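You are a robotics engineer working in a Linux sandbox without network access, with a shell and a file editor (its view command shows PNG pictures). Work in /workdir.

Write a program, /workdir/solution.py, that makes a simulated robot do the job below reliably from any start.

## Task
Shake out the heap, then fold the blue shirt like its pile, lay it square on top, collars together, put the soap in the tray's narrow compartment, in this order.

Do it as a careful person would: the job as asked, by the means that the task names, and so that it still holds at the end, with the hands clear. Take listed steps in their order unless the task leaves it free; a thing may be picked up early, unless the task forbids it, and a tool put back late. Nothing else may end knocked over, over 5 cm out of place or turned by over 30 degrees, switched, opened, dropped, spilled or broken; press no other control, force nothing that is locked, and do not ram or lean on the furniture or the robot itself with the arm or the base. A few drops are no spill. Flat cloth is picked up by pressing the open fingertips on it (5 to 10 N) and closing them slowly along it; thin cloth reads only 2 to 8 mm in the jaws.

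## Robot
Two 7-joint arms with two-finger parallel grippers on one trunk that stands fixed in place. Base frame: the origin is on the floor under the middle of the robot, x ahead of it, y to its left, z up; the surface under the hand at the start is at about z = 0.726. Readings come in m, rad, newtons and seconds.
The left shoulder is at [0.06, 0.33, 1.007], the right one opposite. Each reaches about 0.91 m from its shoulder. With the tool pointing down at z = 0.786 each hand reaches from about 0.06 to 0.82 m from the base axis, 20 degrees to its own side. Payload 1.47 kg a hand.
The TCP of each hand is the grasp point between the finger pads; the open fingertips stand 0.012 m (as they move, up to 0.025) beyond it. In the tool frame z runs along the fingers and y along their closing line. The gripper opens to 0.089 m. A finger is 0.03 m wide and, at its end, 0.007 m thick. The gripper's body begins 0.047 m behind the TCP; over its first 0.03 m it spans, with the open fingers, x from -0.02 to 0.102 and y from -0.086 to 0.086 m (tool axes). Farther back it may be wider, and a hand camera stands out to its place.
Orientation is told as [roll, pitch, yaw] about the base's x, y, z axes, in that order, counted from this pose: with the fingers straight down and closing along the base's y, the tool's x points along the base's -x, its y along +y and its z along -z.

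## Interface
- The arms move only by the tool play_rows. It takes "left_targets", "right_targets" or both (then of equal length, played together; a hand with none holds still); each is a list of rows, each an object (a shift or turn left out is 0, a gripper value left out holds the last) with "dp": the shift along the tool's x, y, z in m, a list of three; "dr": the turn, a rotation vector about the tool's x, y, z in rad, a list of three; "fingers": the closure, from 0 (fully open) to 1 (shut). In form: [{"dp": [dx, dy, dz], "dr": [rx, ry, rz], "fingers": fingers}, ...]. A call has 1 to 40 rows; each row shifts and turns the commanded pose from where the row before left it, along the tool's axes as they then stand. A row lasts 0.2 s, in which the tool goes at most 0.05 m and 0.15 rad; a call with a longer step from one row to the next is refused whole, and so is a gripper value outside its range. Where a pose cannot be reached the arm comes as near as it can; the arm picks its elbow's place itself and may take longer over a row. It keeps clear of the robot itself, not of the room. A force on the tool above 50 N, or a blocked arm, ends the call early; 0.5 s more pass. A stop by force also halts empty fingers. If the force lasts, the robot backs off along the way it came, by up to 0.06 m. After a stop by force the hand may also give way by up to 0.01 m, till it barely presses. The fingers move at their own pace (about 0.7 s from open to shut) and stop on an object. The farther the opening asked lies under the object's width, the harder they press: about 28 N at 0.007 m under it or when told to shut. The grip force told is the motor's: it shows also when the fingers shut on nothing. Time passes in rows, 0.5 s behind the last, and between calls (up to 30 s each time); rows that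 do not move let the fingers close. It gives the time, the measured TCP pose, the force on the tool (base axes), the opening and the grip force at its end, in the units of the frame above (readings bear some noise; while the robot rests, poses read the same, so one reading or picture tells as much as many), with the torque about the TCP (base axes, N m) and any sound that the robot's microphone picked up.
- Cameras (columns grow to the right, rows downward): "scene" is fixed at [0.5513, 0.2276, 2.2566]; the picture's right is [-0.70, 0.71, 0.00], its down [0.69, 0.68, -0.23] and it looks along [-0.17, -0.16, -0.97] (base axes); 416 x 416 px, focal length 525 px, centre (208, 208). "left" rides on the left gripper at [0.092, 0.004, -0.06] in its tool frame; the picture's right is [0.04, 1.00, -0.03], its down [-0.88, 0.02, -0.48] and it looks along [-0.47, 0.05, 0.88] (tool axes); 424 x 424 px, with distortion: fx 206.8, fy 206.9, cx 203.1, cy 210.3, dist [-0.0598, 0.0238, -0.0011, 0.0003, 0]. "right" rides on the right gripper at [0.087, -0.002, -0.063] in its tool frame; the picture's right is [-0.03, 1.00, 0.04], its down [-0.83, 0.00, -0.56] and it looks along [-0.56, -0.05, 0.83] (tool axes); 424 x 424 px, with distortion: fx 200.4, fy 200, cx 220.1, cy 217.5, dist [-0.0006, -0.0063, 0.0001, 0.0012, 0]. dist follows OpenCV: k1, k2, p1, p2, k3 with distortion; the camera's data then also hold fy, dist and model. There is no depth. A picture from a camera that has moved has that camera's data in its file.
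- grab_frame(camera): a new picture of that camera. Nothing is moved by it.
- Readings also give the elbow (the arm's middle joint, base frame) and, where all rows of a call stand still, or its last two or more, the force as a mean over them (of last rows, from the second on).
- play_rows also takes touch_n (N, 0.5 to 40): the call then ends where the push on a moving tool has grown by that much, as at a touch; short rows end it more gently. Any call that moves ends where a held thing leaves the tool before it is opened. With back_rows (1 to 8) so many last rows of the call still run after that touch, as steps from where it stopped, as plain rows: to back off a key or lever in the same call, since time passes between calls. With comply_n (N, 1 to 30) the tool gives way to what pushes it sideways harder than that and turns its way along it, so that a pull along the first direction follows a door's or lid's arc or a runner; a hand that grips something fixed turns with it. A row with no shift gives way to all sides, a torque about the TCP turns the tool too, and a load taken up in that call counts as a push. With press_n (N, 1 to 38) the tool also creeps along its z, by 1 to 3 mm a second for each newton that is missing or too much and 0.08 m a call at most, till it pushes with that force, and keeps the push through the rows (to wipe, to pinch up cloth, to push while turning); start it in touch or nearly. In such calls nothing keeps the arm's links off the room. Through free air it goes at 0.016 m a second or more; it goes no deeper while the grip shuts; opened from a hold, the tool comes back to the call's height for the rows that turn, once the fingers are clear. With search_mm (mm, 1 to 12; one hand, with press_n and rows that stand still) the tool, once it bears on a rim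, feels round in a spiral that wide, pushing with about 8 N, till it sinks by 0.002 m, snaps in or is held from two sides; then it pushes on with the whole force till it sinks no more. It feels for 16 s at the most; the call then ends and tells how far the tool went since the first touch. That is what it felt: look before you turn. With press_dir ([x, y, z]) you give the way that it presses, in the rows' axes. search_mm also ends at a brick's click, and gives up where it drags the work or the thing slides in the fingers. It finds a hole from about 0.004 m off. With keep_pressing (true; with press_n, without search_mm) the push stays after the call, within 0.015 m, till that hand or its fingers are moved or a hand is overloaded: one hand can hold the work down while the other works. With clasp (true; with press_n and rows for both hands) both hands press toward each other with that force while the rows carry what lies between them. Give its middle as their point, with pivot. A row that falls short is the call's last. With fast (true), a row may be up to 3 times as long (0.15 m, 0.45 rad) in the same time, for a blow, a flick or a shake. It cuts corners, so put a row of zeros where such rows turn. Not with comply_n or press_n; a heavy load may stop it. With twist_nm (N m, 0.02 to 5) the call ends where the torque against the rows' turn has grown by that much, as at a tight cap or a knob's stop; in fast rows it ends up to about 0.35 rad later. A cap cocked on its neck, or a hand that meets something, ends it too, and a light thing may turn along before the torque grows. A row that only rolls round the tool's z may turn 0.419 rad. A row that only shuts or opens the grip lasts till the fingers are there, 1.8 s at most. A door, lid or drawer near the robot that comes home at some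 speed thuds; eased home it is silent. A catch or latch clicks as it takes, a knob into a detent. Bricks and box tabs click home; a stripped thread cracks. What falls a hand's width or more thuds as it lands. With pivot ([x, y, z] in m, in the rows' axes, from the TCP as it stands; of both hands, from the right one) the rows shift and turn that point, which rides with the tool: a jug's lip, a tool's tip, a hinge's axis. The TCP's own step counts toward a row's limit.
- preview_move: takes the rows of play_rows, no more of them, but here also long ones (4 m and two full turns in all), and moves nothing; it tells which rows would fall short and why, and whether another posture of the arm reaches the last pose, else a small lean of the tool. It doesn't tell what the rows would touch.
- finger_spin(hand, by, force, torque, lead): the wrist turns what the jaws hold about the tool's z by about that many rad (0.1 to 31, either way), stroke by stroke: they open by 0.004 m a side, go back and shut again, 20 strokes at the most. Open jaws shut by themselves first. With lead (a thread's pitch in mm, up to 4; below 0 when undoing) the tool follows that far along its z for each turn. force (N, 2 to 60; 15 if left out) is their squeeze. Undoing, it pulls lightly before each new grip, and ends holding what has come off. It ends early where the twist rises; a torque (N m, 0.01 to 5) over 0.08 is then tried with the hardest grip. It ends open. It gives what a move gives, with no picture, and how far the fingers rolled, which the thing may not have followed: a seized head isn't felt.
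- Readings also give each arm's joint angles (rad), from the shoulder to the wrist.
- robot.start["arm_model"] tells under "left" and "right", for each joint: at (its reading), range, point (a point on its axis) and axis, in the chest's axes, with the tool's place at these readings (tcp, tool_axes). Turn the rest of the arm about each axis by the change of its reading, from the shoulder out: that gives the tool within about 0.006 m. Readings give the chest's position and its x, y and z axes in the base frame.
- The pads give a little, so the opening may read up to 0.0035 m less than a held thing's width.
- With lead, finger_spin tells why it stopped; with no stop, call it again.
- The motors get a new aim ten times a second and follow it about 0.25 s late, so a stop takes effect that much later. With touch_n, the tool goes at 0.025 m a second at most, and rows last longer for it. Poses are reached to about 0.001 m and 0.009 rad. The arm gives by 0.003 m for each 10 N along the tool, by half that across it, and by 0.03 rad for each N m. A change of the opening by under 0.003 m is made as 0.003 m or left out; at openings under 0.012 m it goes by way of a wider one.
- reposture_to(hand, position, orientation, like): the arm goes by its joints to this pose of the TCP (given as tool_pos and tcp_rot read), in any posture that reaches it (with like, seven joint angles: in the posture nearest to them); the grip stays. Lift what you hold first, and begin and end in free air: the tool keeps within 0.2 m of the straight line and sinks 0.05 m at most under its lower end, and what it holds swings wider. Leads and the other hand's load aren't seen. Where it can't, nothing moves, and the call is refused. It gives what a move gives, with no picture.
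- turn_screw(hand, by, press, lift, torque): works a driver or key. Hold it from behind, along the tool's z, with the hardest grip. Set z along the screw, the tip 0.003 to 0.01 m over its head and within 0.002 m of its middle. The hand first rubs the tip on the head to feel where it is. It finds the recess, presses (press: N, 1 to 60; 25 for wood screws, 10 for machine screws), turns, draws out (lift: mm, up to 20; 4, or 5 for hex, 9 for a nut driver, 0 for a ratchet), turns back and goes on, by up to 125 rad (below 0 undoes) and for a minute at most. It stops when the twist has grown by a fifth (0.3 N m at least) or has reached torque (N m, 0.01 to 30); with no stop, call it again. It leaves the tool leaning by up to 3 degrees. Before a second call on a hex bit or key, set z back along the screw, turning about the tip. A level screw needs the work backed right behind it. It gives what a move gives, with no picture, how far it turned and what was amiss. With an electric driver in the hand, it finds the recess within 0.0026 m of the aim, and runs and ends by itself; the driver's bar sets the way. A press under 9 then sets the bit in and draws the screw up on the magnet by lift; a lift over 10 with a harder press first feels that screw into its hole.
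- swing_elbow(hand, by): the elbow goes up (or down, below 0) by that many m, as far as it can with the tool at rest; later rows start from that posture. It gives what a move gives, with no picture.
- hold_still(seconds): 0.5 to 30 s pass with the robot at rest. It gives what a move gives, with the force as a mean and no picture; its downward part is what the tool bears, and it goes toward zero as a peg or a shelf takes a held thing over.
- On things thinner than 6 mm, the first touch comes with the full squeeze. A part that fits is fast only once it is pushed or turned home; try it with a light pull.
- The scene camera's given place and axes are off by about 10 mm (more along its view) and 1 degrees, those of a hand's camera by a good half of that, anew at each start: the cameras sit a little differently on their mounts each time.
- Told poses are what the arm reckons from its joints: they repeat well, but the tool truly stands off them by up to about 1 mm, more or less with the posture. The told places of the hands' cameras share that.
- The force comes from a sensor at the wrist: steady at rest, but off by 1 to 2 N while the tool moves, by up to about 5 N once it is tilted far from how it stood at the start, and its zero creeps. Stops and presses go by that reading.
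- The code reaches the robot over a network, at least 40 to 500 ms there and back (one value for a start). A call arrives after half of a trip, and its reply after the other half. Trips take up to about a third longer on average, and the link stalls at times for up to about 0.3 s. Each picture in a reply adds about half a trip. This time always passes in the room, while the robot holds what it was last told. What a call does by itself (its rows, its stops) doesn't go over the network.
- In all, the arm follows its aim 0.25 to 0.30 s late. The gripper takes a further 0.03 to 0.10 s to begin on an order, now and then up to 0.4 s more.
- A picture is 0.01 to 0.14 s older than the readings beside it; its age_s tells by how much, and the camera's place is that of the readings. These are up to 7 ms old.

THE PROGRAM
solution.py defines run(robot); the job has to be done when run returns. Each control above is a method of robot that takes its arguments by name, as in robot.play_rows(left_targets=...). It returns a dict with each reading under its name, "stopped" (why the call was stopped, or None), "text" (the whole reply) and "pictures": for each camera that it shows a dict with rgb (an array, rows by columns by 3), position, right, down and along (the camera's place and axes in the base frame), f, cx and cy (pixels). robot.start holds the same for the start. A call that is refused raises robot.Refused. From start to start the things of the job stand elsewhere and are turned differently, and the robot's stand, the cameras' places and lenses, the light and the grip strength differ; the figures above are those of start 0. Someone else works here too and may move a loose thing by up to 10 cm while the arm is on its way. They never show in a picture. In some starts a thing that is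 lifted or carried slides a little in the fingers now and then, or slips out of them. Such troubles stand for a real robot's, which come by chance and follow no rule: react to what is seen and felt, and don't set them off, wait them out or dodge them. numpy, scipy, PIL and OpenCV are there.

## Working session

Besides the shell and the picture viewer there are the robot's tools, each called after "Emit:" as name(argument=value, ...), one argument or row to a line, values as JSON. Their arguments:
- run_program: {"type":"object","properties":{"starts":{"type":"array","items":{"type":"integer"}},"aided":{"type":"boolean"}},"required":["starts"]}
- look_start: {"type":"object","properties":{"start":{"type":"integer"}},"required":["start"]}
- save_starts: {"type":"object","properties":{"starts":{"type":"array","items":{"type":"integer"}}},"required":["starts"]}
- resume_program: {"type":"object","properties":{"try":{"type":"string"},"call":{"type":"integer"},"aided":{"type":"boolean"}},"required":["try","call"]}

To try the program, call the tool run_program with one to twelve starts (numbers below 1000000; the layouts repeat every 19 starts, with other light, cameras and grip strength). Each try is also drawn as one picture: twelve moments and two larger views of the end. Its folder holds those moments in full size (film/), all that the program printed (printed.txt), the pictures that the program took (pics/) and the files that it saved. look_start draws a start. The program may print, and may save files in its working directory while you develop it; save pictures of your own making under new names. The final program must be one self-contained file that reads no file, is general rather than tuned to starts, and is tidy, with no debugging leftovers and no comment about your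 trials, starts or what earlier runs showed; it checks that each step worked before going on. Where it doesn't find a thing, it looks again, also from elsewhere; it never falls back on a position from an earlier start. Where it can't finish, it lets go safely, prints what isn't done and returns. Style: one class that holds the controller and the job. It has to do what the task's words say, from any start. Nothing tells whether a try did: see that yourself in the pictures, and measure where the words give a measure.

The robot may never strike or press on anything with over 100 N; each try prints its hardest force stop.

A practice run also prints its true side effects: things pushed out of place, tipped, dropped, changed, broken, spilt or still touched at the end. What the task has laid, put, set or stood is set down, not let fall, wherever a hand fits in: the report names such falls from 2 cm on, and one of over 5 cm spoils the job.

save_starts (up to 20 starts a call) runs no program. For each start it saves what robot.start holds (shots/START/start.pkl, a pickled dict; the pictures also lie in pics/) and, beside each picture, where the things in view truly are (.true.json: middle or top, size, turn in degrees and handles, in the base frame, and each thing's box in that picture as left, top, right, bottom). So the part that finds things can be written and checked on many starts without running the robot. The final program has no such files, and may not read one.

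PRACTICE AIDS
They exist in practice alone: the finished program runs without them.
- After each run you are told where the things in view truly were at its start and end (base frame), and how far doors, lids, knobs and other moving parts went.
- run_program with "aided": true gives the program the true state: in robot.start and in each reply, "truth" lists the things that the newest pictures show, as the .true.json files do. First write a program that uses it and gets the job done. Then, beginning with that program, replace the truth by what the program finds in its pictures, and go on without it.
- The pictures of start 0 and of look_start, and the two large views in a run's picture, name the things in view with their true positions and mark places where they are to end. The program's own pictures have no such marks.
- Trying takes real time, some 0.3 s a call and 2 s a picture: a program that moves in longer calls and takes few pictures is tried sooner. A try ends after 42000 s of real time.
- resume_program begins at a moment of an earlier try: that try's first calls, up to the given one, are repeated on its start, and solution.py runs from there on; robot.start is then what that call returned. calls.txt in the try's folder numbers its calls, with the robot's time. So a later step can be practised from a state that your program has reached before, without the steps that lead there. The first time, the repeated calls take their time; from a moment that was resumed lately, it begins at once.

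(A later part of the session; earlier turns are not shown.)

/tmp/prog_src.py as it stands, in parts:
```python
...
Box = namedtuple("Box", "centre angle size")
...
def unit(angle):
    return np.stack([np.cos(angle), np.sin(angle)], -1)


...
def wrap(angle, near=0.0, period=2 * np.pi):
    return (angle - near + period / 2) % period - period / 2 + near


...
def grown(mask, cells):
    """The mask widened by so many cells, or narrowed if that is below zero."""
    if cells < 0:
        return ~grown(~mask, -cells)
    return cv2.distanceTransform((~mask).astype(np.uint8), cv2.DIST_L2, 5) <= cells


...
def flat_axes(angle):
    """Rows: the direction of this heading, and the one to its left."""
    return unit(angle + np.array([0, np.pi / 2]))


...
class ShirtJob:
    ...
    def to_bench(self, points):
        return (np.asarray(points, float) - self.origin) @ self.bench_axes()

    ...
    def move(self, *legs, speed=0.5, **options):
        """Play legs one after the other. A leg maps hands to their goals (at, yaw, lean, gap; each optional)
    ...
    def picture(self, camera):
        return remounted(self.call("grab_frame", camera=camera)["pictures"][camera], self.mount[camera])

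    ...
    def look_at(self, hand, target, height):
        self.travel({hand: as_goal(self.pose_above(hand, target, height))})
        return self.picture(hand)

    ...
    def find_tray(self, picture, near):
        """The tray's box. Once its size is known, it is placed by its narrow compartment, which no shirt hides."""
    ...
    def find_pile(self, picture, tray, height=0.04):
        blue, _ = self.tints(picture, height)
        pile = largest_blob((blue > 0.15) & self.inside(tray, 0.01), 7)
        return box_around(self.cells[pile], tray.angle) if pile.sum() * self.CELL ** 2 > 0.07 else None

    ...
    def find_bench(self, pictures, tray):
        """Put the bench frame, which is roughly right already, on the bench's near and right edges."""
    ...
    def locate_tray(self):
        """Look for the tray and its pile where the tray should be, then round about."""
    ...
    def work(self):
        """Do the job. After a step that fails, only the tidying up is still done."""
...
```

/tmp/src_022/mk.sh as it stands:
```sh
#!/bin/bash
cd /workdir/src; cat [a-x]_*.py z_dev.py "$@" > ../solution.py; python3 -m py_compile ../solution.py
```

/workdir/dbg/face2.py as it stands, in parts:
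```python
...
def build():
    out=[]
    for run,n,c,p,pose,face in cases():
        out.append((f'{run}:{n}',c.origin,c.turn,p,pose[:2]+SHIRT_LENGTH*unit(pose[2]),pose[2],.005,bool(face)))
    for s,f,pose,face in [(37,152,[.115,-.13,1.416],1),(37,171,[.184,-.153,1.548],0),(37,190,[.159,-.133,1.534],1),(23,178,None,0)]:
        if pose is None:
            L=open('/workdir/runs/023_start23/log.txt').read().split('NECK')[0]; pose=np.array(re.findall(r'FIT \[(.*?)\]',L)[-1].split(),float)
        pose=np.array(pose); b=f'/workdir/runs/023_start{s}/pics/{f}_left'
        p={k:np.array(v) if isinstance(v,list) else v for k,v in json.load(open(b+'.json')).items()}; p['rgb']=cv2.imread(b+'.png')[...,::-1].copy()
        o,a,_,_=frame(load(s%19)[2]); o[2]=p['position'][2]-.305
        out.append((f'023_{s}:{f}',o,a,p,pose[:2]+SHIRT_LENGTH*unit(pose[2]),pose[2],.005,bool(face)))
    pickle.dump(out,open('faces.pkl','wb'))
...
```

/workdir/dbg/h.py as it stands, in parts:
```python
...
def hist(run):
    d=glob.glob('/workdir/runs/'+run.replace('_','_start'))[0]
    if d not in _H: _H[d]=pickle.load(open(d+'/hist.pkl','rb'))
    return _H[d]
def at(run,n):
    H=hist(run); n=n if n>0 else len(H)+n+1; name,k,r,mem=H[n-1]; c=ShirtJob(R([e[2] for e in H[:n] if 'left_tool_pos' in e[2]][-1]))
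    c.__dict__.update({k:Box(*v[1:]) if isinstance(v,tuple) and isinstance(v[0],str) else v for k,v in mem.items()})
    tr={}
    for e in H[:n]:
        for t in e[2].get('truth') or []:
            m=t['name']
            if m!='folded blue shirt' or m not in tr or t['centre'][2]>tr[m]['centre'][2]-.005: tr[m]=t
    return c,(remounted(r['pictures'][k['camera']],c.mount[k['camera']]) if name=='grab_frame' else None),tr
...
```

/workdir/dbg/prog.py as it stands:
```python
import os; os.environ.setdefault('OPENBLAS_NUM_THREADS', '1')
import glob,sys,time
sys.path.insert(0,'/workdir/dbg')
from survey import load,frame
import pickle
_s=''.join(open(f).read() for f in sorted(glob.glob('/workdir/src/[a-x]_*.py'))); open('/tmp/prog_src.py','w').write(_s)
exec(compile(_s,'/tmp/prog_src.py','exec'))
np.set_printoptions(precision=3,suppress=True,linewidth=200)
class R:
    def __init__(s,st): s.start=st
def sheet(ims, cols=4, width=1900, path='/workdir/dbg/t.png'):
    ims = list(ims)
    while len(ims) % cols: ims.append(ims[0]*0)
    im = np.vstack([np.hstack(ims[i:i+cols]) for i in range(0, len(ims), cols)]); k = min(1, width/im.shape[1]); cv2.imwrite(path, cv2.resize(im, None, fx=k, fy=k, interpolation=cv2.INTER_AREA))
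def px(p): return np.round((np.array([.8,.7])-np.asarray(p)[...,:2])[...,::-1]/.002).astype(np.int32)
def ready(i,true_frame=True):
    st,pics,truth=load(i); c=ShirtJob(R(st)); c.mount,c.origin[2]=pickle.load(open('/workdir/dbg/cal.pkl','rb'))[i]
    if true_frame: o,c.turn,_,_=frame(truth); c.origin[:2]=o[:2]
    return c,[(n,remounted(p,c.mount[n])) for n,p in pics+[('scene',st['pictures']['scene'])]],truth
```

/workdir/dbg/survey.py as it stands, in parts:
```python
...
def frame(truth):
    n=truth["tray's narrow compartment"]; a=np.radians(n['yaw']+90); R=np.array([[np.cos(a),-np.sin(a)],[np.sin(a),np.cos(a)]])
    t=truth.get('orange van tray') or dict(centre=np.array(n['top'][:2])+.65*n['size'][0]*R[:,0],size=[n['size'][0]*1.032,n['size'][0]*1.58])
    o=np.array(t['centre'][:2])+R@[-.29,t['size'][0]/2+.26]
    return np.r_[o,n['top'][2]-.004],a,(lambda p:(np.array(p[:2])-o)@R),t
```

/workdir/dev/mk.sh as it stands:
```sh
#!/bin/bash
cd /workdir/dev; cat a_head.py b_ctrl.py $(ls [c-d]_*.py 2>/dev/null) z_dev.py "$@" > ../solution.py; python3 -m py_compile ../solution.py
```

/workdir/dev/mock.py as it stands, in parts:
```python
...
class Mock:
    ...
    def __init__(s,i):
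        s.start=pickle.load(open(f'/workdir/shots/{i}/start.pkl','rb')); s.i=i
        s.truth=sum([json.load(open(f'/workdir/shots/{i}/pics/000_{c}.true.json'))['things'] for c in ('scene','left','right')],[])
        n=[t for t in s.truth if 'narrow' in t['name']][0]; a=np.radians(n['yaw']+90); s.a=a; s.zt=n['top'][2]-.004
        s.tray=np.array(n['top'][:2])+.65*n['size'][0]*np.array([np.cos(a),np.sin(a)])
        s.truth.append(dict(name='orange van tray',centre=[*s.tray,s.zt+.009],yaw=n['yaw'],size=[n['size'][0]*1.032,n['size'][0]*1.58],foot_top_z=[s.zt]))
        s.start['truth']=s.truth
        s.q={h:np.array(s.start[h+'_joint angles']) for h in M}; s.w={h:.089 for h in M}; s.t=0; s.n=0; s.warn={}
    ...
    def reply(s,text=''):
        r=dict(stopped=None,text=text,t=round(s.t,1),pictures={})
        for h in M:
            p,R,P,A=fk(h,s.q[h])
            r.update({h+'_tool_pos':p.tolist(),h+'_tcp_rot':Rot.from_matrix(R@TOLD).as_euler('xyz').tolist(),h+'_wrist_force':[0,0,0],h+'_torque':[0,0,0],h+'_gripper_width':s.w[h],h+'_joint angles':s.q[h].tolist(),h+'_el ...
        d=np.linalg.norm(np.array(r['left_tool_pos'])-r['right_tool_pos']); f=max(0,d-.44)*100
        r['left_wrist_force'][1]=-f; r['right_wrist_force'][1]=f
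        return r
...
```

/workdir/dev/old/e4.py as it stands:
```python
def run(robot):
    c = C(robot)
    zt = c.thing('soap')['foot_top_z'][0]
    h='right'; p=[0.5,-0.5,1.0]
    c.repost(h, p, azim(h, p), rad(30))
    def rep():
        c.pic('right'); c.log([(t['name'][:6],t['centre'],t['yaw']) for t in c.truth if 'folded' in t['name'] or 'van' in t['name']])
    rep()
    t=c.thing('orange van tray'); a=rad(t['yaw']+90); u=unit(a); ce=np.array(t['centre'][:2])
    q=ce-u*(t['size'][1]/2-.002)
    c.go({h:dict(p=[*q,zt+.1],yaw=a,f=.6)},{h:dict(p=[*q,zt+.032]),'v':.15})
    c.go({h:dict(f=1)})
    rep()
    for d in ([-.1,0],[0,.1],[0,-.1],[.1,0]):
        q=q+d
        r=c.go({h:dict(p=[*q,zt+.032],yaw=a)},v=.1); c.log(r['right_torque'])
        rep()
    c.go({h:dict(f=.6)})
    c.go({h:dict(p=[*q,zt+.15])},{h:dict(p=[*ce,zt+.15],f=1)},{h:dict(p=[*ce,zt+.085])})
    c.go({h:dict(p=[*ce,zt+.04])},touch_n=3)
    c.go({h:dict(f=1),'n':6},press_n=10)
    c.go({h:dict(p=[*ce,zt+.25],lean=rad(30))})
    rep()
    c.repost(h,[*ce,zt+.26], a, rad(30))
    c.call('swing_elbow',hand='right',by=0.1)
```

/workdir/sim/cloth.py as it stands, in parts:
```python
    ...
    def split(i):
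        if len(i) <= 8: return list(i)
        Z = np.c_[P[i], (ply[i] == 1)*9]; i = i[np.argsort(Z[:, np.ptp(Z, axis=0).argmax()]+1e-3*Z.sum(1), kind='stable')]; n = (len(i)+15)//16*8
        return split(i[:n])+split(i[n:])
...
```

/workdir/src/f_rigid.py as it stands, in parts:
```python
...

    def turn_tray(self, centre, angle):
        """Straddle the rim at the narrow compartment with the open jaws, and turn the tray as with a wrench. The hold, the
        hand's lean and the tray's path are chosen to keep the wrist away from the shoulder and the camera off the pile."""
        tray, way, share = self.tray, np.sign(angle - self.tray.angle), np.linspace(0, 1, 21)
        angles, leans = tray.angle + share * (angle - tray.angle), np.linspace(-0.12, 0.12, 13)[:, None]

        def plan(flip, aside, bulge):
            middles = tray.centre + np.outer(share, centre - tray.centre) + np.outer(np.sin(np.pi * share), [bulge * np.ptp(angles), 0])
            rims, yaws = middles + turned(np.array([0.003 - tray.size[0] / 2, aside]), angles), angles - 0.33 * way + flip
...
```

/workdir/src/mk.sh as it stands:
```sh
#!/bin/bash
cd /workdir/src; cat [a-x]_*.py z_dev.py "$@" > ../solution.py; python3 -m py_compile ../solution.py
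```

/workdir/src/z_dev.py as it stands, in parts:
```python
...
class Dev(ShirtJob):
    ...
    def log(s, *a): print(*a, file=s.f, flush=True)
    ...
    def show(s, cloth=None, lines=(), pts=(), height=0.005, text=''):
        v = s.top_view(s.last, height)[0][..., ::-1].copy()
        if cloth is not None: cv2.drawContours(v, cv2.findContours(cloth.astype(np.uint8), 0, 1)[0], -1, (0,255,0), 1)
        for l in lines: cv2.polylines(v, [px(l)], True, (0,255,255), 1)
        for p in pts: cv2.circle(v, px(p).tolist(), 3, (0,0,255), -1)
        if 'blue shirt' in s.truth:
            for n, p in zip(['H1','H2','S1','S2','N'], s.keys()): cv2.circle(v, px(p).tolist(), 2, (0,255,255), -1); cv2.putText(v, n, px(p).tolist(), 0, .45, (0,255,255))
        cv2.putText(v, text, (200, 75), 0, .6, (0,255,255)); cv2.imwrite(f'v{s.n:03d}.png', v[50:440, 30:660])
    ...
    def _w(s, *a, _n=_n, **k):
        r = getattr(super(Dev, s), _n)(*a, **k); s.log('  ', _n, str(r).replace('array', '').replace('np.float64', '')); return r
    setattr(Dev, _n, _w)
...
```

View /workdir/dbg/t.png

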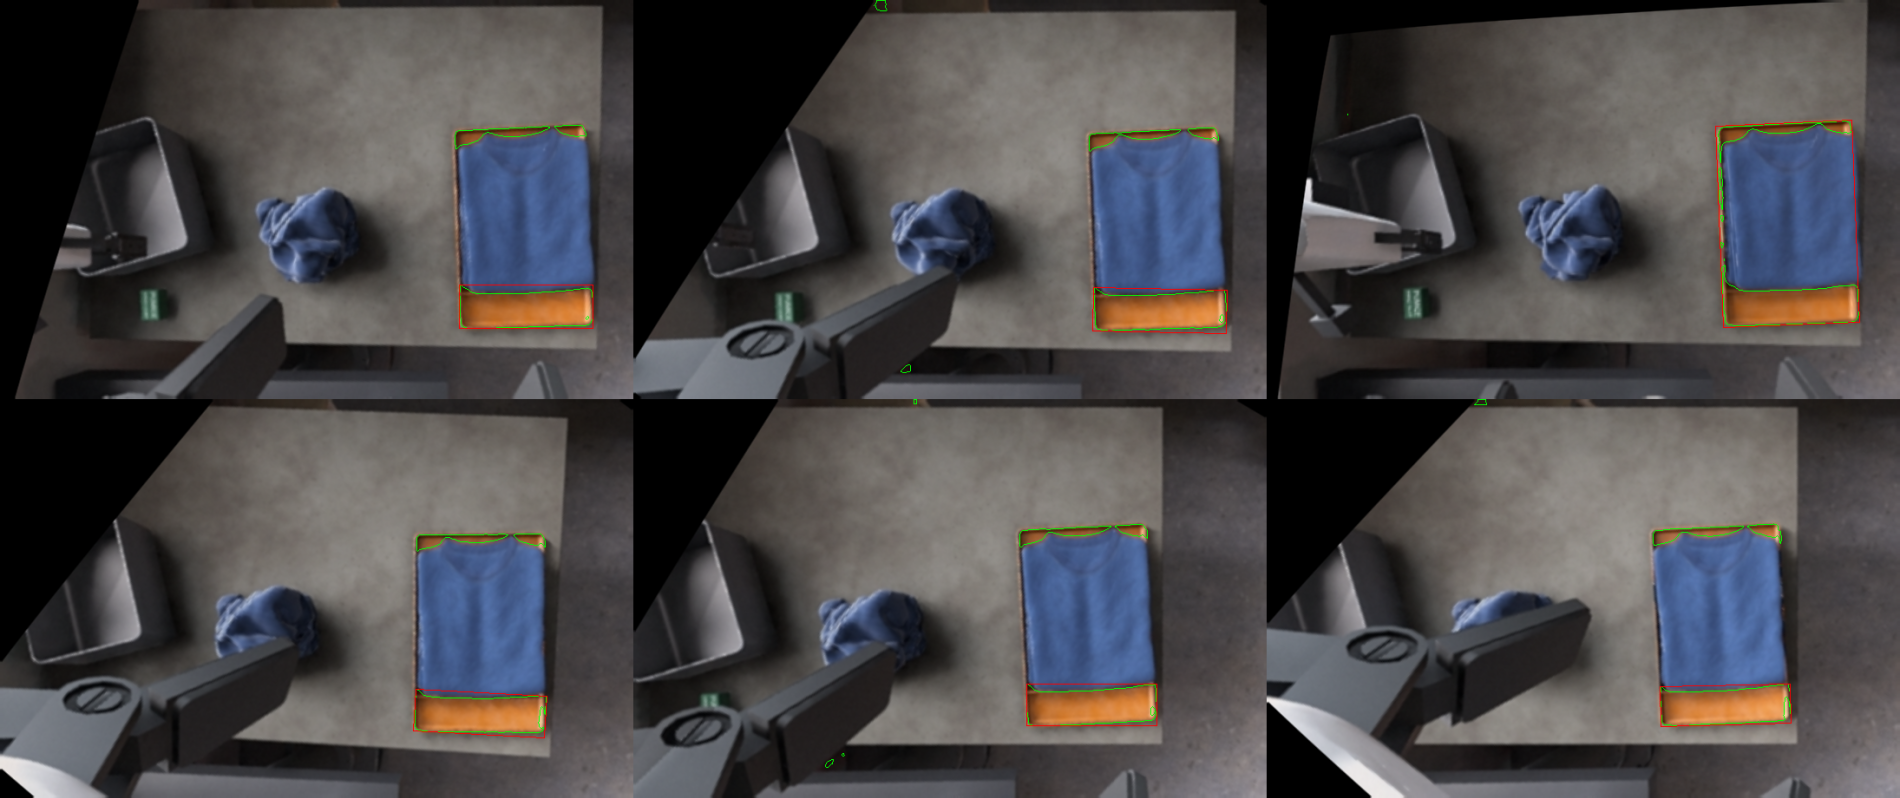

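```bash
cd /workdir; ./ed <<'E'
rep("(blue > 0.4) & grown(orange, 60)", "(blue > 0.4) & grown(orange, 90)")
rep("self.tray = self.tray._replace(centre=np.array([0.29, -0.4]))", "self.tray = Box(np.array([0.29, -0.4]), 0.0, self.tray.size)")
rep("        self.find_bench(left + right, self.find_tray(right[-1], 0.0) or self.tray)\n", "        self.locate_tray()\n        self.find_bench(left + right, self.tray)\n")
rep("self.move({hand: dict(gap=0.015)})", "self.move({hand: dict(gap=0)})")
rep("min(right - 0.025, 0.04)", "min(right - 0.035, 0.04)")
E
grep -h FRAME runs/025*/log.txt | sed 's/array//g; s/np.float64//g; s/Box//g; s/centre=//g; s/angle=//g; s/size=//g; s/\([0-9]\.[0-9][0-9][0-9]\)[0-9]*/\1/g'; cd dbg; cat > t4.py <<'E'
from h import *
for d in sorted(glob.glob('../runs/025*')):
    run='025_'+d.split('start')[1]; H=hist(run); L=open(d+'/log.txt').read().split('\n')
    ns=[int(l[1:l.index(']')]) for l in L if 'pic right locate_tray' in l]
    out=[]
    for n in ns:
        c,p,tr=at(run,n)
        if 'orange van tray' not in tr: continue
        nc=tr["tray's narrow compartment"]; b=c.find_tray(p,c.tray.angle)
        if b is None: out.append('None'); continue
        a=wrap(np.radians(nc['yaw']+90)-c.turn,b.angle,np.pi); e=flat_axes(a)@(b.centre-(b.size[0]/2-.04)*unit(b.angle)-c.to_bench(nc['top'])[:2])
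        P=tr['folded blue shirt']; pl=c.find_pile(p,b); e2=flat_axes(a)@(pl.centre-c.to_bench(P['centre'])[:2])
        out.append('%d,%d,%.0f|%d,%d,%d,%d'%(*(e*1000),np.degrees(b.angle-a),*(e2*1000),*(pl.size*1000)))
    print(run,*out)
    for l in L:
        if 'turn_tray' in l and l[0]=='[':
            n=int(l[1:l.index(']')]); r=H[n-1][2]
            if len(H[n-1][1]['right_targets'])>19: print('    ',n,r['stopped'],np.round(r['right_wrist_force'],1),np.round(r['right_torque'],1),np.round(r['right_joint angles'],2), 'reach' in r['text'])
E
python3 t4.py
```

```text
FRAME [ 0.199 -0.209  0.729] -0.053 (([ 0.282, -0.383]), (-0.005), ([0.497, 0.324])) (([ 0.313, -0.384]), (0.008), ([0.345, 0.282])) (([0.401, 0.439]), (0.240), ([0.318, 0.219])) 0.086
FRAME [0.292 0.032 0.728] -0.106 (([ 0.281, -0.418]), (-0.029), ([0.486, 0.316])) (([ 0.311, -0.419]), (-0.010), ([0.347, 0.284])) (([0.393, 0.431]), (0.200), ([0.291, 0.24 ])) 0.086
FRAME [ 0.269 -0.1    0.738] -0.024 (([ 0.282, -0.398]), (-0.041), ([0.487, 0.316])) (([ 0.313, -0.401]), (-0.034), ([0.348, 0.285])) (([0.433, 0.482]), (-0.059), ([0.288, 0.237])) 0.086
FRAME [ 0.248 -0.119  0.734] -0.080 (([ 0.321, -0.421]), (-0.013), ([0.491, 0.324])) (([ 0.35 , -0.422]), (0.0), ([0.344, 0.288])) (([0.423, 0.468]), (0.120), ([0.3  , 0.219])) 0.078
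FRAME [ 0.283 -0.202  0.736] -0.115 (([ 0.285, -0.388]), (-0.024), ([0.489, 0.319])) (([ 0.315, -0.392]), (-0.008), ([0.347, 0.283])) (([0.419, 0.482]), (-0.099), ([0.309, 0.222])) 0.078
FRAME [ 0.21  -0.07   0.739] -0.045 (([ 0.29 , -0.405]), (0.085), ([0.493, 0.323])) (([ 0.322, -0.404]), (0.094), ([0.347, 0.284])) (([0.347, 0.483]), (-0.099), ([0.321, 0.24 ])) 0.078
FRAME [ 0.34  -0.025  0.728] -0.073 (([ 0.287, -0.397]), (0.004), ([0.524, 0.341])) (([ 0.319, -0.398]), (0.017), ([0.345, 0.278])) (([0.389, 0.425]), (6.661e-16), ([0.309, 0.228])) 0.078
FRAME [ 0.242 -0.288  0.722] -0.014 (([ 0.279, -0.345]), (0.042), ([0.456, 0.3  ])) (([ 0.31 , -0.346]), (0.057), ([0.349, 0.287])) (([0.327, 0.537]), (0.280), ([0.285, 0.24 ])) 0.078
FRAME [ 0.195 -0.21   0.73 ] -0.020 (([ 0.283, -0.394]), (0.027), ([0.5  , 0.324])) (([ 0.314, -0.394]), (0.034), ([0.348, 0.283])) (([0.389, 0.461]), (-0.039), ([0.285, 0.225])) 0.086
FRAME [ 0.321 -0.06   0.726] 0.006 (([ 0.28 , -0.394]), (0.024), ([0.487, 0.318])) (([ 0.31 , -0.395]), (0.049), ([0.347, 0.285])) (([0.362, 0.425]), (6.661e-16), ([0.276, 0.228])) 0.094
FRAME [ 0.282 -0.093  0.728] 0.022 (([ 0.315, -0.415]), (0.006), ([0.517, 0.338])) (([ 0.347, -0.416]), (0.011), ([0.344, 0.279])) (([0.429, 0.501]), (0.100), ([0.297, 0.234])) 0.086
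FRAME [ 0.357 -0.078  0.737] 0.074 (([ 0.31, -0.41]), (0.014), ([0.482, 0.314])) (([ 0.339, -0.411]), (0.024), ([0.346, 0.284])) (([0.417, 0.428]), (0.260), ([0.294, 0.222])) 0.086
025_100 -3,-1,-0|-5,1,345,282 -3,-1,-0|-5,3,346,280 -10,0,-0|-6,0,353,277 -10,0,-0|-7,0,351,277 -3,-1,0|-6,0,346,284 -3,-1,0|-6,0,346,284 -4,0,-0|-3,1,350,276 -4,0,-0|-3,1,350,276 -3,1,-1|-6,0,346,282
     77 None [ 5.  -4.1  4. ] [0.2 0.8 1.9] [ 0.05  0.07  0.24  2.74 -0.3   0.36  1.8 ] False
     87 None [5.4 3.9 3.2] [ 0.4  0.  -1.3] [-0.74  0.07 -0.33  2.77  0.23  0.28 -0.87] False
     96 None [ 0.8  1.4 -2.5] [-0.2  0.4 -1.4] [-1.21  0.55  0.29  2.01 -0.14  0.66 -1.99] False
     105 None [0.3 1.  2. ] [ 0.1 -0.   1.7] [-0.51  0.1  -0.55  2.74  0.17  0.32  1.61] False
025_101 -4,-2,0|-7,1,347,284 -3,-3,0|-9,1,344,286 -5,0,-0|-6,-1,353,277 -3,0,-0|-6,-1,353,277 -1,0,-0|-6,-1,353,277 -3,0,-0|-6,-1,353,278 -2,-1,0|-7,-1,351,277
     99 None [ 2.8 -7.3  3.7] [0.2 0.7 1.9] [ 0.36  0.46  0.44  2.17 -0.44  0.66  2.43] False
025_103 -3,-1,0|-7,1,347,284 -4,-1,0|-7,1,347,284 -6,-4,1|-5,0,352,276 -2,-2,0|-6,0,353,276 -4,-1,0|-8,1,347,284 -4,-1,0|-8,1,346,286 -4,1,0|-4,1,354,276 -4,1,0|-3,1,356,276 -4,-1,-0|-8,1,346,284
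     88 None [ 2.5 -1.5 -4.7] [ 0.1 -0.   0.8] [ 0.3   0.17  0.3   2.56 -0.31  0.47  2.11] False
     97 None [3.2 0.5 1.1] [-0.6 -0.1 -1.4] [-0.32 -0.05 -0.26  2.82 -0.08  0.43 -0.08] False
     106 None [-1.4  2.1  1. ] [-0.1  0.5 -2. ] [-0.85  0.53  0.27  2.   -0.09  0.66 -1.7 ] False
     115 None [-0.5  3.3 -4.8] [ 0.3 -0.1  1.7] [-0.19  0.03 -0.56  2.76  0.04  0.36  2.04] False
025_104 -3,-3,-0|-8,0,344,288 -4,-1,-1|-8,1,344,288 -12,0,-1|-6,0,356,279 -10,0,-1|-6,0,356,278 -3,-2,0|-9,2,344,288 -3,-2,0|-8,1,347,288 -7,0,0|-4,0,355,276 -7,0,0|-4,0,355,276 -4,-4,0|-8,0,346,288
     77 None [ 4.5 -3.1  0.2] [0.1 0.4 1.3] [ 0.33  0.17  0.18  2.57 -0.29  0.45  2.05] False
     87 None [ 1.8 -2.9 -4.9] [-0.9  0.1 -1.1] [-0.92  0.01  0.18  2.79 -0.08  0.33 -0.21] False
     96 None [ 1.1  0.8 -0.1] [-0.   0.1 -1.4] [-1.06  0.42  0.3   2.2  -0.06  0.57 -1.84] False
     105 None [-0.4  2.1 -4.4] [ 0.5 -0.1  1.4] [-0.3   0.03 -0.43  2.79 -0.04  0.36  2.17] False
025_105 -5,-1,-0|-7,0,346,282 -5,-1,0|-7,0,347,283 -6,-1,-0|-5,0,353,277 -6,-1,-0|-5,0,353,277 -5,-2,-0|-5,0,346,284 -5,-2,-0|-6,0,348,282 -5,0,0|-4,0,353,276 -5,0,0|-5,0,352,276 -4,0,0|-7,0,347,285
     74 None [ 2.  -2.5 -2. ] [0.2 0.2 1.2] [ 0.12  0.23  0.12  2.48 -0.27  0.46  1.8 ] False
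     83 None [ 3.  -2.3 -4.7] [ 0.4  0.  -1.1] [-0.95  0.04  0.09  2.76  0.09  0.28 -0.45] False
     92 None [0.2 1.3 0.8] [-0.1 -0.1 -1.3] [-1.1   0.53  0.22  2.   -0.04  0.66 -1.96] False
     101 None [ 0.5  0.8 -1.6] [ 0.1 -0.   1.7] [-0.34  0.08 -0.5   2.72  0.11  0.36  1.97] False
025_106 -8,-4,0|-7,-1,346,284 -7,-3,0|-7,0,346,283 -7,-1,-0|-4,0,351,277 -7,-1,-0|-4,0,351,277 -8,-3,-0|-8,0,345,283 -8,-3,-0|-8,-2,346,285 -8,2,-1|-5,0,354,276 -8,2,-1|-5,0,354,276 -7,-4,0|-8,0,346,284
     75 None [  6.5 -11.2  11.6] [0.1 0.7 1.7] [-0.02  0.14  0.74  2.63 -0.38  0.48  2.3 ] False
     84 None [3.5 1.2 0.1] [-0.6 -0.1 -1.1] [-0.58 -0.1  -0.25  2.87 -0.21  0.46 -0.32] False
     93 None [-0.4  4.2  1.3] [-0.   1.1 -2.2] [-0.9   0.36  0.26  2.27 -0.04  0.57 -1.76] False
     102 None [-1.9  3.6 -3.6] [ 0.6 -0.5  2.4] [-0.42 -0.05 -0.5   2.84 -0.26  0.39  2.04] False
025_107 -6,-1,0|-7,0,344,277 -5,-1,0|-7,0,343,279 -11,0,-0|-5,0,349,274 -11,0,-0|-6,0,347,274 -9,1,-1|-6,0,345,278 -9,0,-1|-6,0,346,277 -7,0,0|-4,0,349,274 -7,0,0|-4,0,349,274 -7,-1,0|-7,0,345,278
     75 None [ 1.5  1.6 -1.6] [0.  0.4 1.2] [ 0.44  0.44  0.21  2.18 -0.3   0.6   2.16] False
     84 None [-0.4  3.3  3.9] [-1.3  0.2 -2.4] [ 1.18 -0.09 -1.32  2.82 -0.22  0.45  0.54] False
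     94 None [ 2.2  3.5 -0.5] [-0.2  1.4 -2.2] [-0.72  0.61  0.22  1.9  -0.08  0.69 -1.57] False
     103 None [ 0.3  4.6 -4.1] [ 0.5 -0.2  2.2] [ 0.04  0.06 -0.55  2.77  0.05  0.35  2.26] False
025_109 -2,-3,-0|-5,1,349,288 -2,-2,-0|-4,1,347,288 -1,-3,-0|-4,1,347,287 -3,-3,-0|-6,1,351,289 -3,-3,0|-5,1,350,287 -2,-3,-0|-4,2,349,289 -2,-2,-0|-4,0,348,287 -3,-3,-0|-5,1,351,289 -6,-2,-0|-3,0,350,282 -6,-2,0|-3,0,349,281 -3,-2,-0|-5,1,350,289 -3,-2,-0|-5,0,351,288 -2,3,0|-1,0,355,279 -2,3,0|-1,0,355,279 -2,-4,0|-5,2,351,289
     120 None [ 2.3  0.2 -4.1] [ 0.1 -0.   1. ] [ 0.45  0.17 -0.35  2.68 -0.09  0.28  1.42] False
     129 None [ 2.7 -1.4 -1.5] [ 0.   0.  -0.7] [-1.48  0.25  0.47  2.6  -0.21  0.25 -0.51] False
     138 None [ 0.4 -0.4 -3. ] [-0.  -0.  -0.9] [-1.25  0.69  0.36  1.81 -0.22  0.74 -1.99] False
     147 None [-1.2  1.  -1.7] [-0.  -0.   1.4] [-0.45  0.27 -0.44  2.53  0.32  0.38  1.58] False
025_113 -5,-4,0|-6,-1,348,283 -6,-3,0|-6,0,347,284 -6,0,0|-4,1,355,277 -6,0,0|-4,1,355,277 -6,-3,-0|-5,-2,349,284 -6,-3,0|-5,-2,349,284 -6,1,-0|-6,0,352,276 -7,0,-0|-6,0,352,276 -6,-3,0|-5,-1,349,285
     75 None [ 3.4 -1.5 -2. ] [0.1 0.5 1.3] [ 0.08  0.06  0.22  2.76 -0.3   0.35  1.81] False
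     84 None [8.  4.2 3.6] [ 0.2 -0.  -1.1] [-0.77  0.06 -0.26  2.78  0.1   0.3  -0.78] False
     93 None [ 0.9  0.3 -0.6] [-0.1 -0.  -1.6] [-1.19  0.56  0.3   1.97 -0.11  0.68 -2.02] False
     102 None [-0.9 -0.1 -2.6] [0.3 0.  2.1] [-0.51  0.07 -0.51  2.77  0.11  0.31  1.64] False
025_95 -3,-1,-0|-6,0,346,285 -3,-2,-0|-6,0,346,285 -12,1,0|-6,2,353,276 -11,0,0|-7,0,353,277 -3,-2,-0|-7,0,347,286 -3,-2,-0|-7,0,347,286 -3,0,0|-2,0,355,277 -3,0,0|-2,0,355,277 -3,-1,-0|-7,1,346,284
     75 None [-1.7 -2.3  2.3] [0.2 0.6 1.7] [ 0.57  0.49 -0.02  2.09 -0.14  0.6   1.85] False
     85 None [-0.8 -2.  -3.9] [-0.7 -0.  -1.2] [ 0.58  0.07 -0.84  2.79  0.11  0.32 -0.04] False
     94 None [ 1.   1.4 -2.3] [-0.2  0.6 -1.4] [-0.75  0.49  0.23  2.1  -0.05  0.58 -1.71] False
     103 None [ 0.7  0.  -1.9] [ 0.  -0.   1.5] [ 0.11  0.1  -0.47  2.75  0.16  0.3   2.22] False
025_97 -6,-2,-0|-7,0,343,278 -5,-1,-0|-8,0,345,279 -11,0,0|-5,0,349,273 -11,0,0|-5,0,349,273 -6,-1,-0|-7,0,344,279 -6,-1,-0|-7,0,344,279 -8,1,0|-4,0,350,274 -8,1,0|-4,0,350,274 -7,-1,-1|-6,0,345,280
     73 None [ 2.1 -0.3 -5. ] [0.1 0.1 1.3] [ 0.62  0.37 -0.09  2.29 -0.11  0.5   1.82] False
     82 None [0.3 2.  1.6] [-0.5  0.1 -1.7] [ 0.23  0.08 -0.65  2.78  0.12  0.29 -0.17] False
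     91 None [1.3 1.1 0.8] [-0.2  0.3 -1.8] [-0.91  0.5   0.26  2.09 -0.07  0.6  -1.83] False
     100 None [-0.3  0.9 -2. ] [0.1 0.  1.6] [-0.08  0.12 -0.43  2.71  0.15  0.33  2.09] False
025_99 -5,-2,0|-7,1,346,284 -5,0,-0|-7,1,346,284 -6,0,0|-5,0,353,276 -6,0,0|-5,0,353,277 -5,0,0|-8,0,346,284 -5,-1,0|-7,1,347,284 -6,1,-0|-4,2,352,280 -6,1,-0|-4,2,352,280 -4,-1,-0|-7,0,347,284
     74 None [ 1.2  0.2 -4.3] [ 0.1 -0.3  1.1] [ 0.75  0.53 -0.25  2.    0.06  0.62  1.61] False
     83 None [-1.6 -2.1 -4.5] [ 0.1  0.1 -0.9] [ 0.39  0.26 -0.62  2.53  0.45  0.33 -0.36] False
     92 None [ 2.2 -0.5 -3.7] [-0.1 -0.3 -1.2] [-0.8   0.64  0.37  1.86 -0.2   0.7  -1.62] False
     101 None [-0.5  2.5 -1.1] [-0.1 -0.1  1.3] [ 0.11  0.31 -0.45  2.4   0.29  0.47  2.1 ] False
```

```bash
cd /workdir; cat > /tmp/e.py <<'E'
def experiment(c):
    c.limit = 14; c.redo = 2; c.work(); c.look_at('right', c.tray.centre, .5); c.show(height=.058); c.picture('left'); c.show()
E
src/mk.sh /tmp/e.py
```

```text
(no output)
```

Emit:
run_program(
  starts=[114,115,117,119,121,124],
  aided=true,
)

```text
start 114: the program ran to its end; ended at 437 s after 244 calls; force stops 0; side effects: none; picture: runs/026_start114/film.png
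truly, at the start (base frame, m): blue shirt middle [0.577, -0.004, 0.77], its own corners (two of the hem, then the upper outer ends) [[0.67, 0.004, 0.729], [0.567, -0.022, 0.728], [0.657, 0.121, 0.738], [0.646, -0.063, 0.727]], the middle of its top edge [0.468, 0.027, 0.73], 12% lying open; soap middle [0.46, 0.447, 0.739], turned -130.0 degrees; tray's narrow compartment top [0.403, -0.457, 0.73], turned -88.0 degrees; folded blue shirt middle [0.64, -0.453, 0.759], turned -87.0 degrees; orange van tray middle [0.603, -0.451, 0.735], turned -88.0 degrees; folded blue shirt middle [0.655, -0.446, 0.739], turned -89.0 degrees
truly, at the end (base frame, m): blue shirt middle [0.624, -0.44, 0.783], its own corners (two of the hem, then the upper outer ends) [[0.773, -0.394, 0.775], [0.768, -0.474, 0.771], [0.679, -0.379, 0.77], [0.655, -0.481, 0.778]], the middle of its top edge [0.795, -0.414, 0.775], 27% lying open; soap middle [0.4, -0.53, 0.743], turned 93.0 degrees; tray's narrow compartment top [0.402, -0.456, 0.73], turned -87.0 degrees; folded blue shirt middle [0.639, -0.447, 0.759], turned -85.0 degrees; orange van tray middle [0.602, -0.445, 0.735], turned -87.0 degrees; folded blue shirt middle [0.654, -0.437, 0.739], turned -88.0 degrees

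start 115: the program ran to its end; ended at 570 s after 293 calls; force stops 0; side effects: none; picture: runs/026_start115/film.png
truly, at the start (base frame, m): blue shirt middle [0.522, -0.132, 0.781], its own corners (two of the hem, then the upper outer ends) [[0.615, -0.123, 0.741], [0.512, -0.15, 0.739], [0.601, -0.006, 0.749], [0.591, -0.19, 0.738]], the middle of its top edge [0.413, -0.102, 0.742], 12% lying open; soap middle [0.41, 0.254, 0.751], turned -136.0 degrees; tray's narrow compartment top [0.395, -0.578, 0.741], turned -88.0 degrees; folded blue shirt middle [0.625, -0.573, 0.771], turned -87.0 degrees; orange van tray middle [0.589, -0.57, 0.746], turned -88.0 degrees
truly, at the end (base frame, m): blue shirt middle [0.603, -0.585, 0.794], its own corners (two of the hem, then the upper outer ends) [[0.738, -0.58, 0.782], [0.723, -0.618, 0.792], [0.635, -0.526, 0.79], [0.661, -0.655, 0.781]], the middle of its top edge [0.782, -0.575, 0.782], 26% lying open; soap middle [0.383, -0.65, 0.755], turned 90.0 degrees; tray's narrow compartment top [0.39, -0.577, 0.741], turned -89.0 degrees; folded blue shirt middle [0.62, -0.579, 0.771], turned -88.0 degrees; orange van tray middle [0.584, -0.575, 0.746], turned -89.0 degrees; folded blue shirt middle [0.638, -0.573, 0.75], turned -91.0 degrees

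start 117: the program ran to its end; ended at 510 s after 256 calls; force stops 0; side effects: none; picture: runs/026_start117/film.png
truly, at the start (base frame, m): blue shirt middle [0.514, 0.001, 0.783], its own corners (two of the hem, then the upper outer ends) [[0.455, -0.043, 0.741], [0.506, -0.009, 0.741], [0.473, -0.126, 0.752], [0.444, 0.075, 0.741]], the middle of its top edge [0.627, -0.021, 0.744], 12% lying open; soap middle [0.395, 0.294, 0.752], turned 25.0 degrees; tray's narrow compartment top [0.394, -0.463, 0.744], turned -94.0 degrees; washing basket middle [0.712, 0.345, 0.78], turned 21.0 degrees
truly, at the end (base frame, m): blue shirt middle [0.593, -0.495, 0.797], its own corners (two of the hem, then the upper outer ends) [[0.724, -0.491, 0.784], [0.727, -0.557, 0.796], [0.651, -0.452, 0.792], [0.613, -0.555, 0.784]], the middle of its top edge [0.766, -0.499, 0.788], 27% lying open; soap middle [0.381, -0.536, 0.756], turned -95.0 degrees; tray's narrow compartment top [0.391, -0.465, 0.744], turned -95.0 degrees; folded blue shirt middle [0.612, -0.489, 0.773], turned -94.0 degrees; orange van tray middle [0.578, -0.482, 0.748], turned -95.0 degrees; folded blue shirt middle [0.629, -0.489, 0.753], turned -96.0 degrees

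start 119: the program ran to its end; ended at 534 s after 267 calls; force stops 0; side effects: none; picture: runs/026_start119/film.png
truly, at the start (base frame, m): blue shirt middle [0.443, -0.12, 0.773], its own corners (two of the hem, then the upper outer ends) [[0.35, -0.122, 0.732], [0.455, -0.103, 0.731], [0.356, -0.24, 0.741], [0.379, -0.057, 0.73]], the middle of its top edge [0.55, -0.158, 0.733], 12% lying open; soap middle [0.338, 0.272, 0.743], turned 71.0 degrees; tray's narrow compartment top [0.255, -0.593, 0.733], turned -93.0 degrees; washing basket middle [0.623, 0.207, 0.771], turned 11.0 degrees; folded blue shirt middle [0.496, -0.611, 0.762], turned -92.0 degrees; orange van tray middle [0.458, -0.605, 0.738], turned -93.0 degrees; folded blue shirt middle [0.513, -0.607, 0.742], turned -95.0 degrees
truly, at the end (base frame, m): blue shirt middle [0.467, -0.62, 0.786], its own corners (two of the hem, then the upper outer ends) [[0.605, -0.604, 0.774], [0.603, -0.658, 0.778], [0.505, -0.577, 0.782], [0.489, -0.685, 0.773]], the middle of its top edge [0.651, -0.621, 0.774], 27% lying open; soap middle [0.246, -0.673, 0.747], turned 87.0 degrees; tray's narrow compartment top [0.258, -0.601, 0.733], turned -94.0 degrees; folded blue shirt middle [0.499, -0.62, 0.762], turned -92.0 degrees; orange van tray middle [0.461, -0.613, 0.738], turned -94.0 degrees; folded blue shirt middle [0.516, -0.616, 0.742], turned -95.0 degrees

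start 121: the program ran to its end; ended at 491 s after 261 calls; force stops 0; side effects: none; picture: runs/026_start121/film.png
truly, at the start (base frame, m): blue shirt middle [0.572, -0.072, 0.775], its own corners (two of the hem, then the upper outer ends) [[0.666, -0.069, 0.735], [0.56, -0.089, 0.733], [0.659, 0.048, 0.743], [0.637, -0.135, 0.732]], the middle of its top edge [0.465, -0.034, 0.736], 12% lying open; soap middle [0.458, 0.304, 0.745], turned -36.0 degrees; tray's narrow compartment top [0.369, -0.515, 0.735], turned -96.0 degrees; folded blue shirt middle [0.611, -0.544, 0.765], turned -94.0 degrees; folded blue shirt middle [0.628, -0.543, 0.744], turned -97.0 degrees; orange van tray middle [0.573, -0.536, 0.741], turned -96.0 degrees
truly, at the end (base frame, m): blue shirt middle [0.595, -0.543, 0.789], its own corners (two of the hem, then the upper outer ends) [[0.752, -0.506, 0.779], [0.723, -0.592, 0.776], [0.639, -0.493, 0.783], [0.616, -0.575, 0.789]], the middle of its top edge [0.767, -0.545, 0.778], 27% lying open; soap middle [0.355, -0.593, 0.749], turned -96.0 degrees; tray's narrow compartment top [0.369, -0.52, 0.735], turned -96.0 degrees; folded blue shirt middle [0.61, -0.548, 0.765], turned -95.0 degrees; orange van tray middle [0.573, -0.54, 0.741], turned -96.0 degrees; folded blue shirt middle [0.627, -0.548, 0.744], turned -97.0 degrees

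start 124: the program ran to its end; ended at 546 s after 289 calls; force stops 0; side effects: none; picture: runs/026_start124/film.png
truly, at the start (base frame, m): blue shirt middle [0.528, -0.152, 0.781], its own corners (two of the hem, then the upper outer ends) [[0.44, -0.124, 0.739], [0.571, -0.115, 0.743], [0.553, -0.225, 0.738], [0.483, -0.058, 0.738]], the middle of its top edge [0.613, -0.263, 0.744], 12% lying open; soap middle [0.453, 0.197, 0.75], turned -128.0 degrees; tray's narrow compartment top [0.325, -0.591, 0.741], turned -98.0 degrees
truly, at the end (base frame, m): blue shirt middle [0.537, -0.636, 0.793], its own corners (two of the hem, then the upper outer ends) [[0.651, -0.649, 0.794], [0.677, -0.693, 0.781], [0.604, -0.576, 0.794], [0.548, -0.682, 0.781]], the middle of its top edge [0.72, -0.657, 0.782], 27% lying open; soap middle [0.306, -0.668, 0.754], turned -98.0 degrees; tray's narrow compartment top [0.322, -0.594, 0.741], turned -98.0 degrees; folded blue shirt middle [0.556, -0.633, 0.77], turned -97.0 degrees; orange van tray middle [0.52, -0.624, 0.746], turned -98.0 degrees; folded blue shirt middle [0.573, -0.632, 0.75], turned -100.0 degrees
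```

```bash
cd /workdir; grep -n "LET GO\|REFUSED\|Trouble\|Error\|NECK\|FIT\|LINE" runs/026*/log.txt | cut -c5-150 | sed 's/log.txt//'; cd dbg; python3 h.py 3 026_114:-2 026_115:-2 026_117:-2 026_119:-2 026_121:-2 026_124:-2
```

```text
/026_start114/:59:LET GO stopped in row 6 (left hand): the held thing left the tool; the commanded pose is now the measured one
/026_start114/:123:FIT [-0.139 -0.077  0.812] 0.008 0.21
/026_start114/:139:FIT [ 0.131 -0.123  1.432] 0.006 0.36
/026_start114/:143:NECK 0.69 True
/026_start114/:157:OUTLINE [ 0.285 -0.151  1.604] [  2   3   4   3   4   4   2  -1  -2   0  -2  -5  -4  -3  -2  -1  -2  -3  -6  -9   9   1 
/026_start114/:170:LINE [0.14  0.102] [0.399 0.1  ] -0.06200000000000072
/026_start114/:172:LINE [0.141 0.102] [0.399 0.102] -0.06200000000000072
/026_start114/:187:LINE [0.14  0.107] [0.399 0.106] -0.06400000000000072
/026_start114/:203:NECK 0.59 True
/026_start115/:152:FIT [-0.133  0.423  5.507] 0.040 0.27
/026_start115/:167:FIT [0.218 0.416 4.644] 0.008 0.28
/026_start115/:171:NECK 0.17 False
/026_start115/:186:FIT [0.195 0.476 4.684] 0.006 0.28
/026_start115/:190:NECK 0.63 True
/026_start115/:204:OUTLINE [ 0.28   0.457 -1.57 ] [  2   4   4   4   4   6   6   0 -11   0  -3   0   0   0   0   0  -3  -5  -7  -7   4   2 
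/026_start115/:218:LINE [0.093 0.139] [0.346 0.14 ] -0.012000000000000677
/026_start115/:220:LINE [0.093 0.14 ] [0.346 0.141] -0.012000000000000677
/026_start115/:235:LINE [0.092 0.142] [0.346 0.143] -0.012000000000000677
/026_start115/:252:NECK 0.65 True
/026_start117/:111:FIT [-0.131  0.414  5.476] 0.016 0.24
/026_start117/:129:FIT [0.163 0.466 4.755] -0.000 0.29
/026_start117/:133:NECK 0.18 False
/026_start117/:150:FIT [0.184 0.476 4.713] 0.006 0.24
/026_start117/:154:NECK 0.66 True
/026_start117/:168:OUTLINE [ 0.283  0.454 -1.575] [ 1  3  1  1  2  2  2  6 -1  1  2  2  0  0 -3 -4 -4 -4 -4 -4  7 10  6 -1 -4 -2 12 14 24 2
/026_start117/:181:LINE [0.074 0.113] [0.336 0.114] -0.06600000000000072
/026_start117/:183:LINE [0.074 0.113] [0.336 0.114] -0.06600000000000072
/026_start117/:198:LINE [0.074 0.115] [0.336 0.116] -0.06600000000000072
/026_start117/:214:NECK 0.60 True
/026_start119/:112:FIT [-0.128  0.381  5.496] 0.020 0.28
/026_start119/:129:FIT [0.186 0.453 4.711] 0.004 0.28
/026_start119/:133:NECK 0.15 False
/026_start119/:149:FIT [0.196 0.461 4.69 ] -0.006 0.27
/026_start119/:153:NECK 0.67 True
/026_start119/:169:OUTLINE [ 0.271  0.471 -1.563] [  4   6   7   6   5   5   0  -7  -2  -5  -8 -10 -11 -13 -13 -14 -14 -12 -10  -8   9  10 
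/026_start119/:184:LINE [0.126 0.143] [0.39  0.143] 0.025999999999999357
/026_start119/:186:LINE [0.126 0.132] [0.388 0.132] 0.025999999999999357
/026_start119/:201:LINE [0.125 0.146] [0.386 0.144] 0.025999999999999357
/026_start119/:217:NECK 0.68 True
/026_start119/:257:LET GO stopped in row 4 (left hand): the held thing left the tool; the commanded pose is now the measured one
/026_start121/:89:LET GO the shirt is not in the jaws
/026_start121/:119:FIT [ 0.227 -0.095  2.048] 0.042 0.36
/026_start121/:135:FIT [ 0.178 -0.162  1.503] 0.006 0.28
/026_start121/:139:NECK 0.13 False
/026_start121/:153:FIT [ 0.179 -0.141  1.534] -0.002 0.30
/026_start121/:157:NECK 0.63 True
/026_start121/:173:OUTLINE [ 0.281 -0.151  1.607] [ 3  2  1  2  1  5  4  5  7  8  9  5  4  3  4  3 -1 -2 -3 -6  4  5  4  1  3 -7  8 15 15 1
/026_start121/:186:LINE [0.141 0.132] [0.403 0.134] -0.04600000000000071
/026_start121/:188:LINE [0.141 0.134] [0.403 0.136] -0.04600000000000071
/026_start121/:203:LINE [0.141 0.137] [0.403 0.139] -0.04600000000000071
/026_start121/:220:NECK 0.56 True
/026_start124/:54:LET GO stopped in row 4 (left hand): the held thing left the tool; the commanded pose is now the measured one
/026_start124/:66:LET GO stopped in row 6 (left hand): the held thing left the tool; the commanded pose is now the measured one
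/026_start124/:128:FIT [0.038 0.446 4.719] 0.002 0.29
/026_start124/:145:FIT [0.179 0.466 4.765] 0.002 0.26
/026_start124/:149:NECK 0.18 False
/026_start124/:164:FIT [0.203 0.462 4.686] -0.002 0.28
/026_start124/:168:NECK 0.64 True
/026_start124/:182:OUTLINE [ 0.287  0.475 -1.583] [  1   1   2   2   0   3   3   4   2  -5  -6  -4  -7  -7  -9 -12 -14 -12 -11  -9  15  20 
/026_start124/:196:LINE [0.05  0.156] [0.3   0.155] 0.007999999999999341
/026_start124/:198:LINE [0.051 0.155] [0.301 0.155] 0.007999999999999341
/026_start124/:213:LINE [0.05  0.159] [0.3   0.158] 0.009999999999999343
/026_start124/:230:NECK 0.78 True
/026_start124/:270:LET GO stopped in row 4 (left hand): the held thing left the tool; the commanded pose is now the measured one
/026_start124/:282:LET GO stopped in row 11 (left hand): the held thing left the tool; the commanded pose is now the measured one
```

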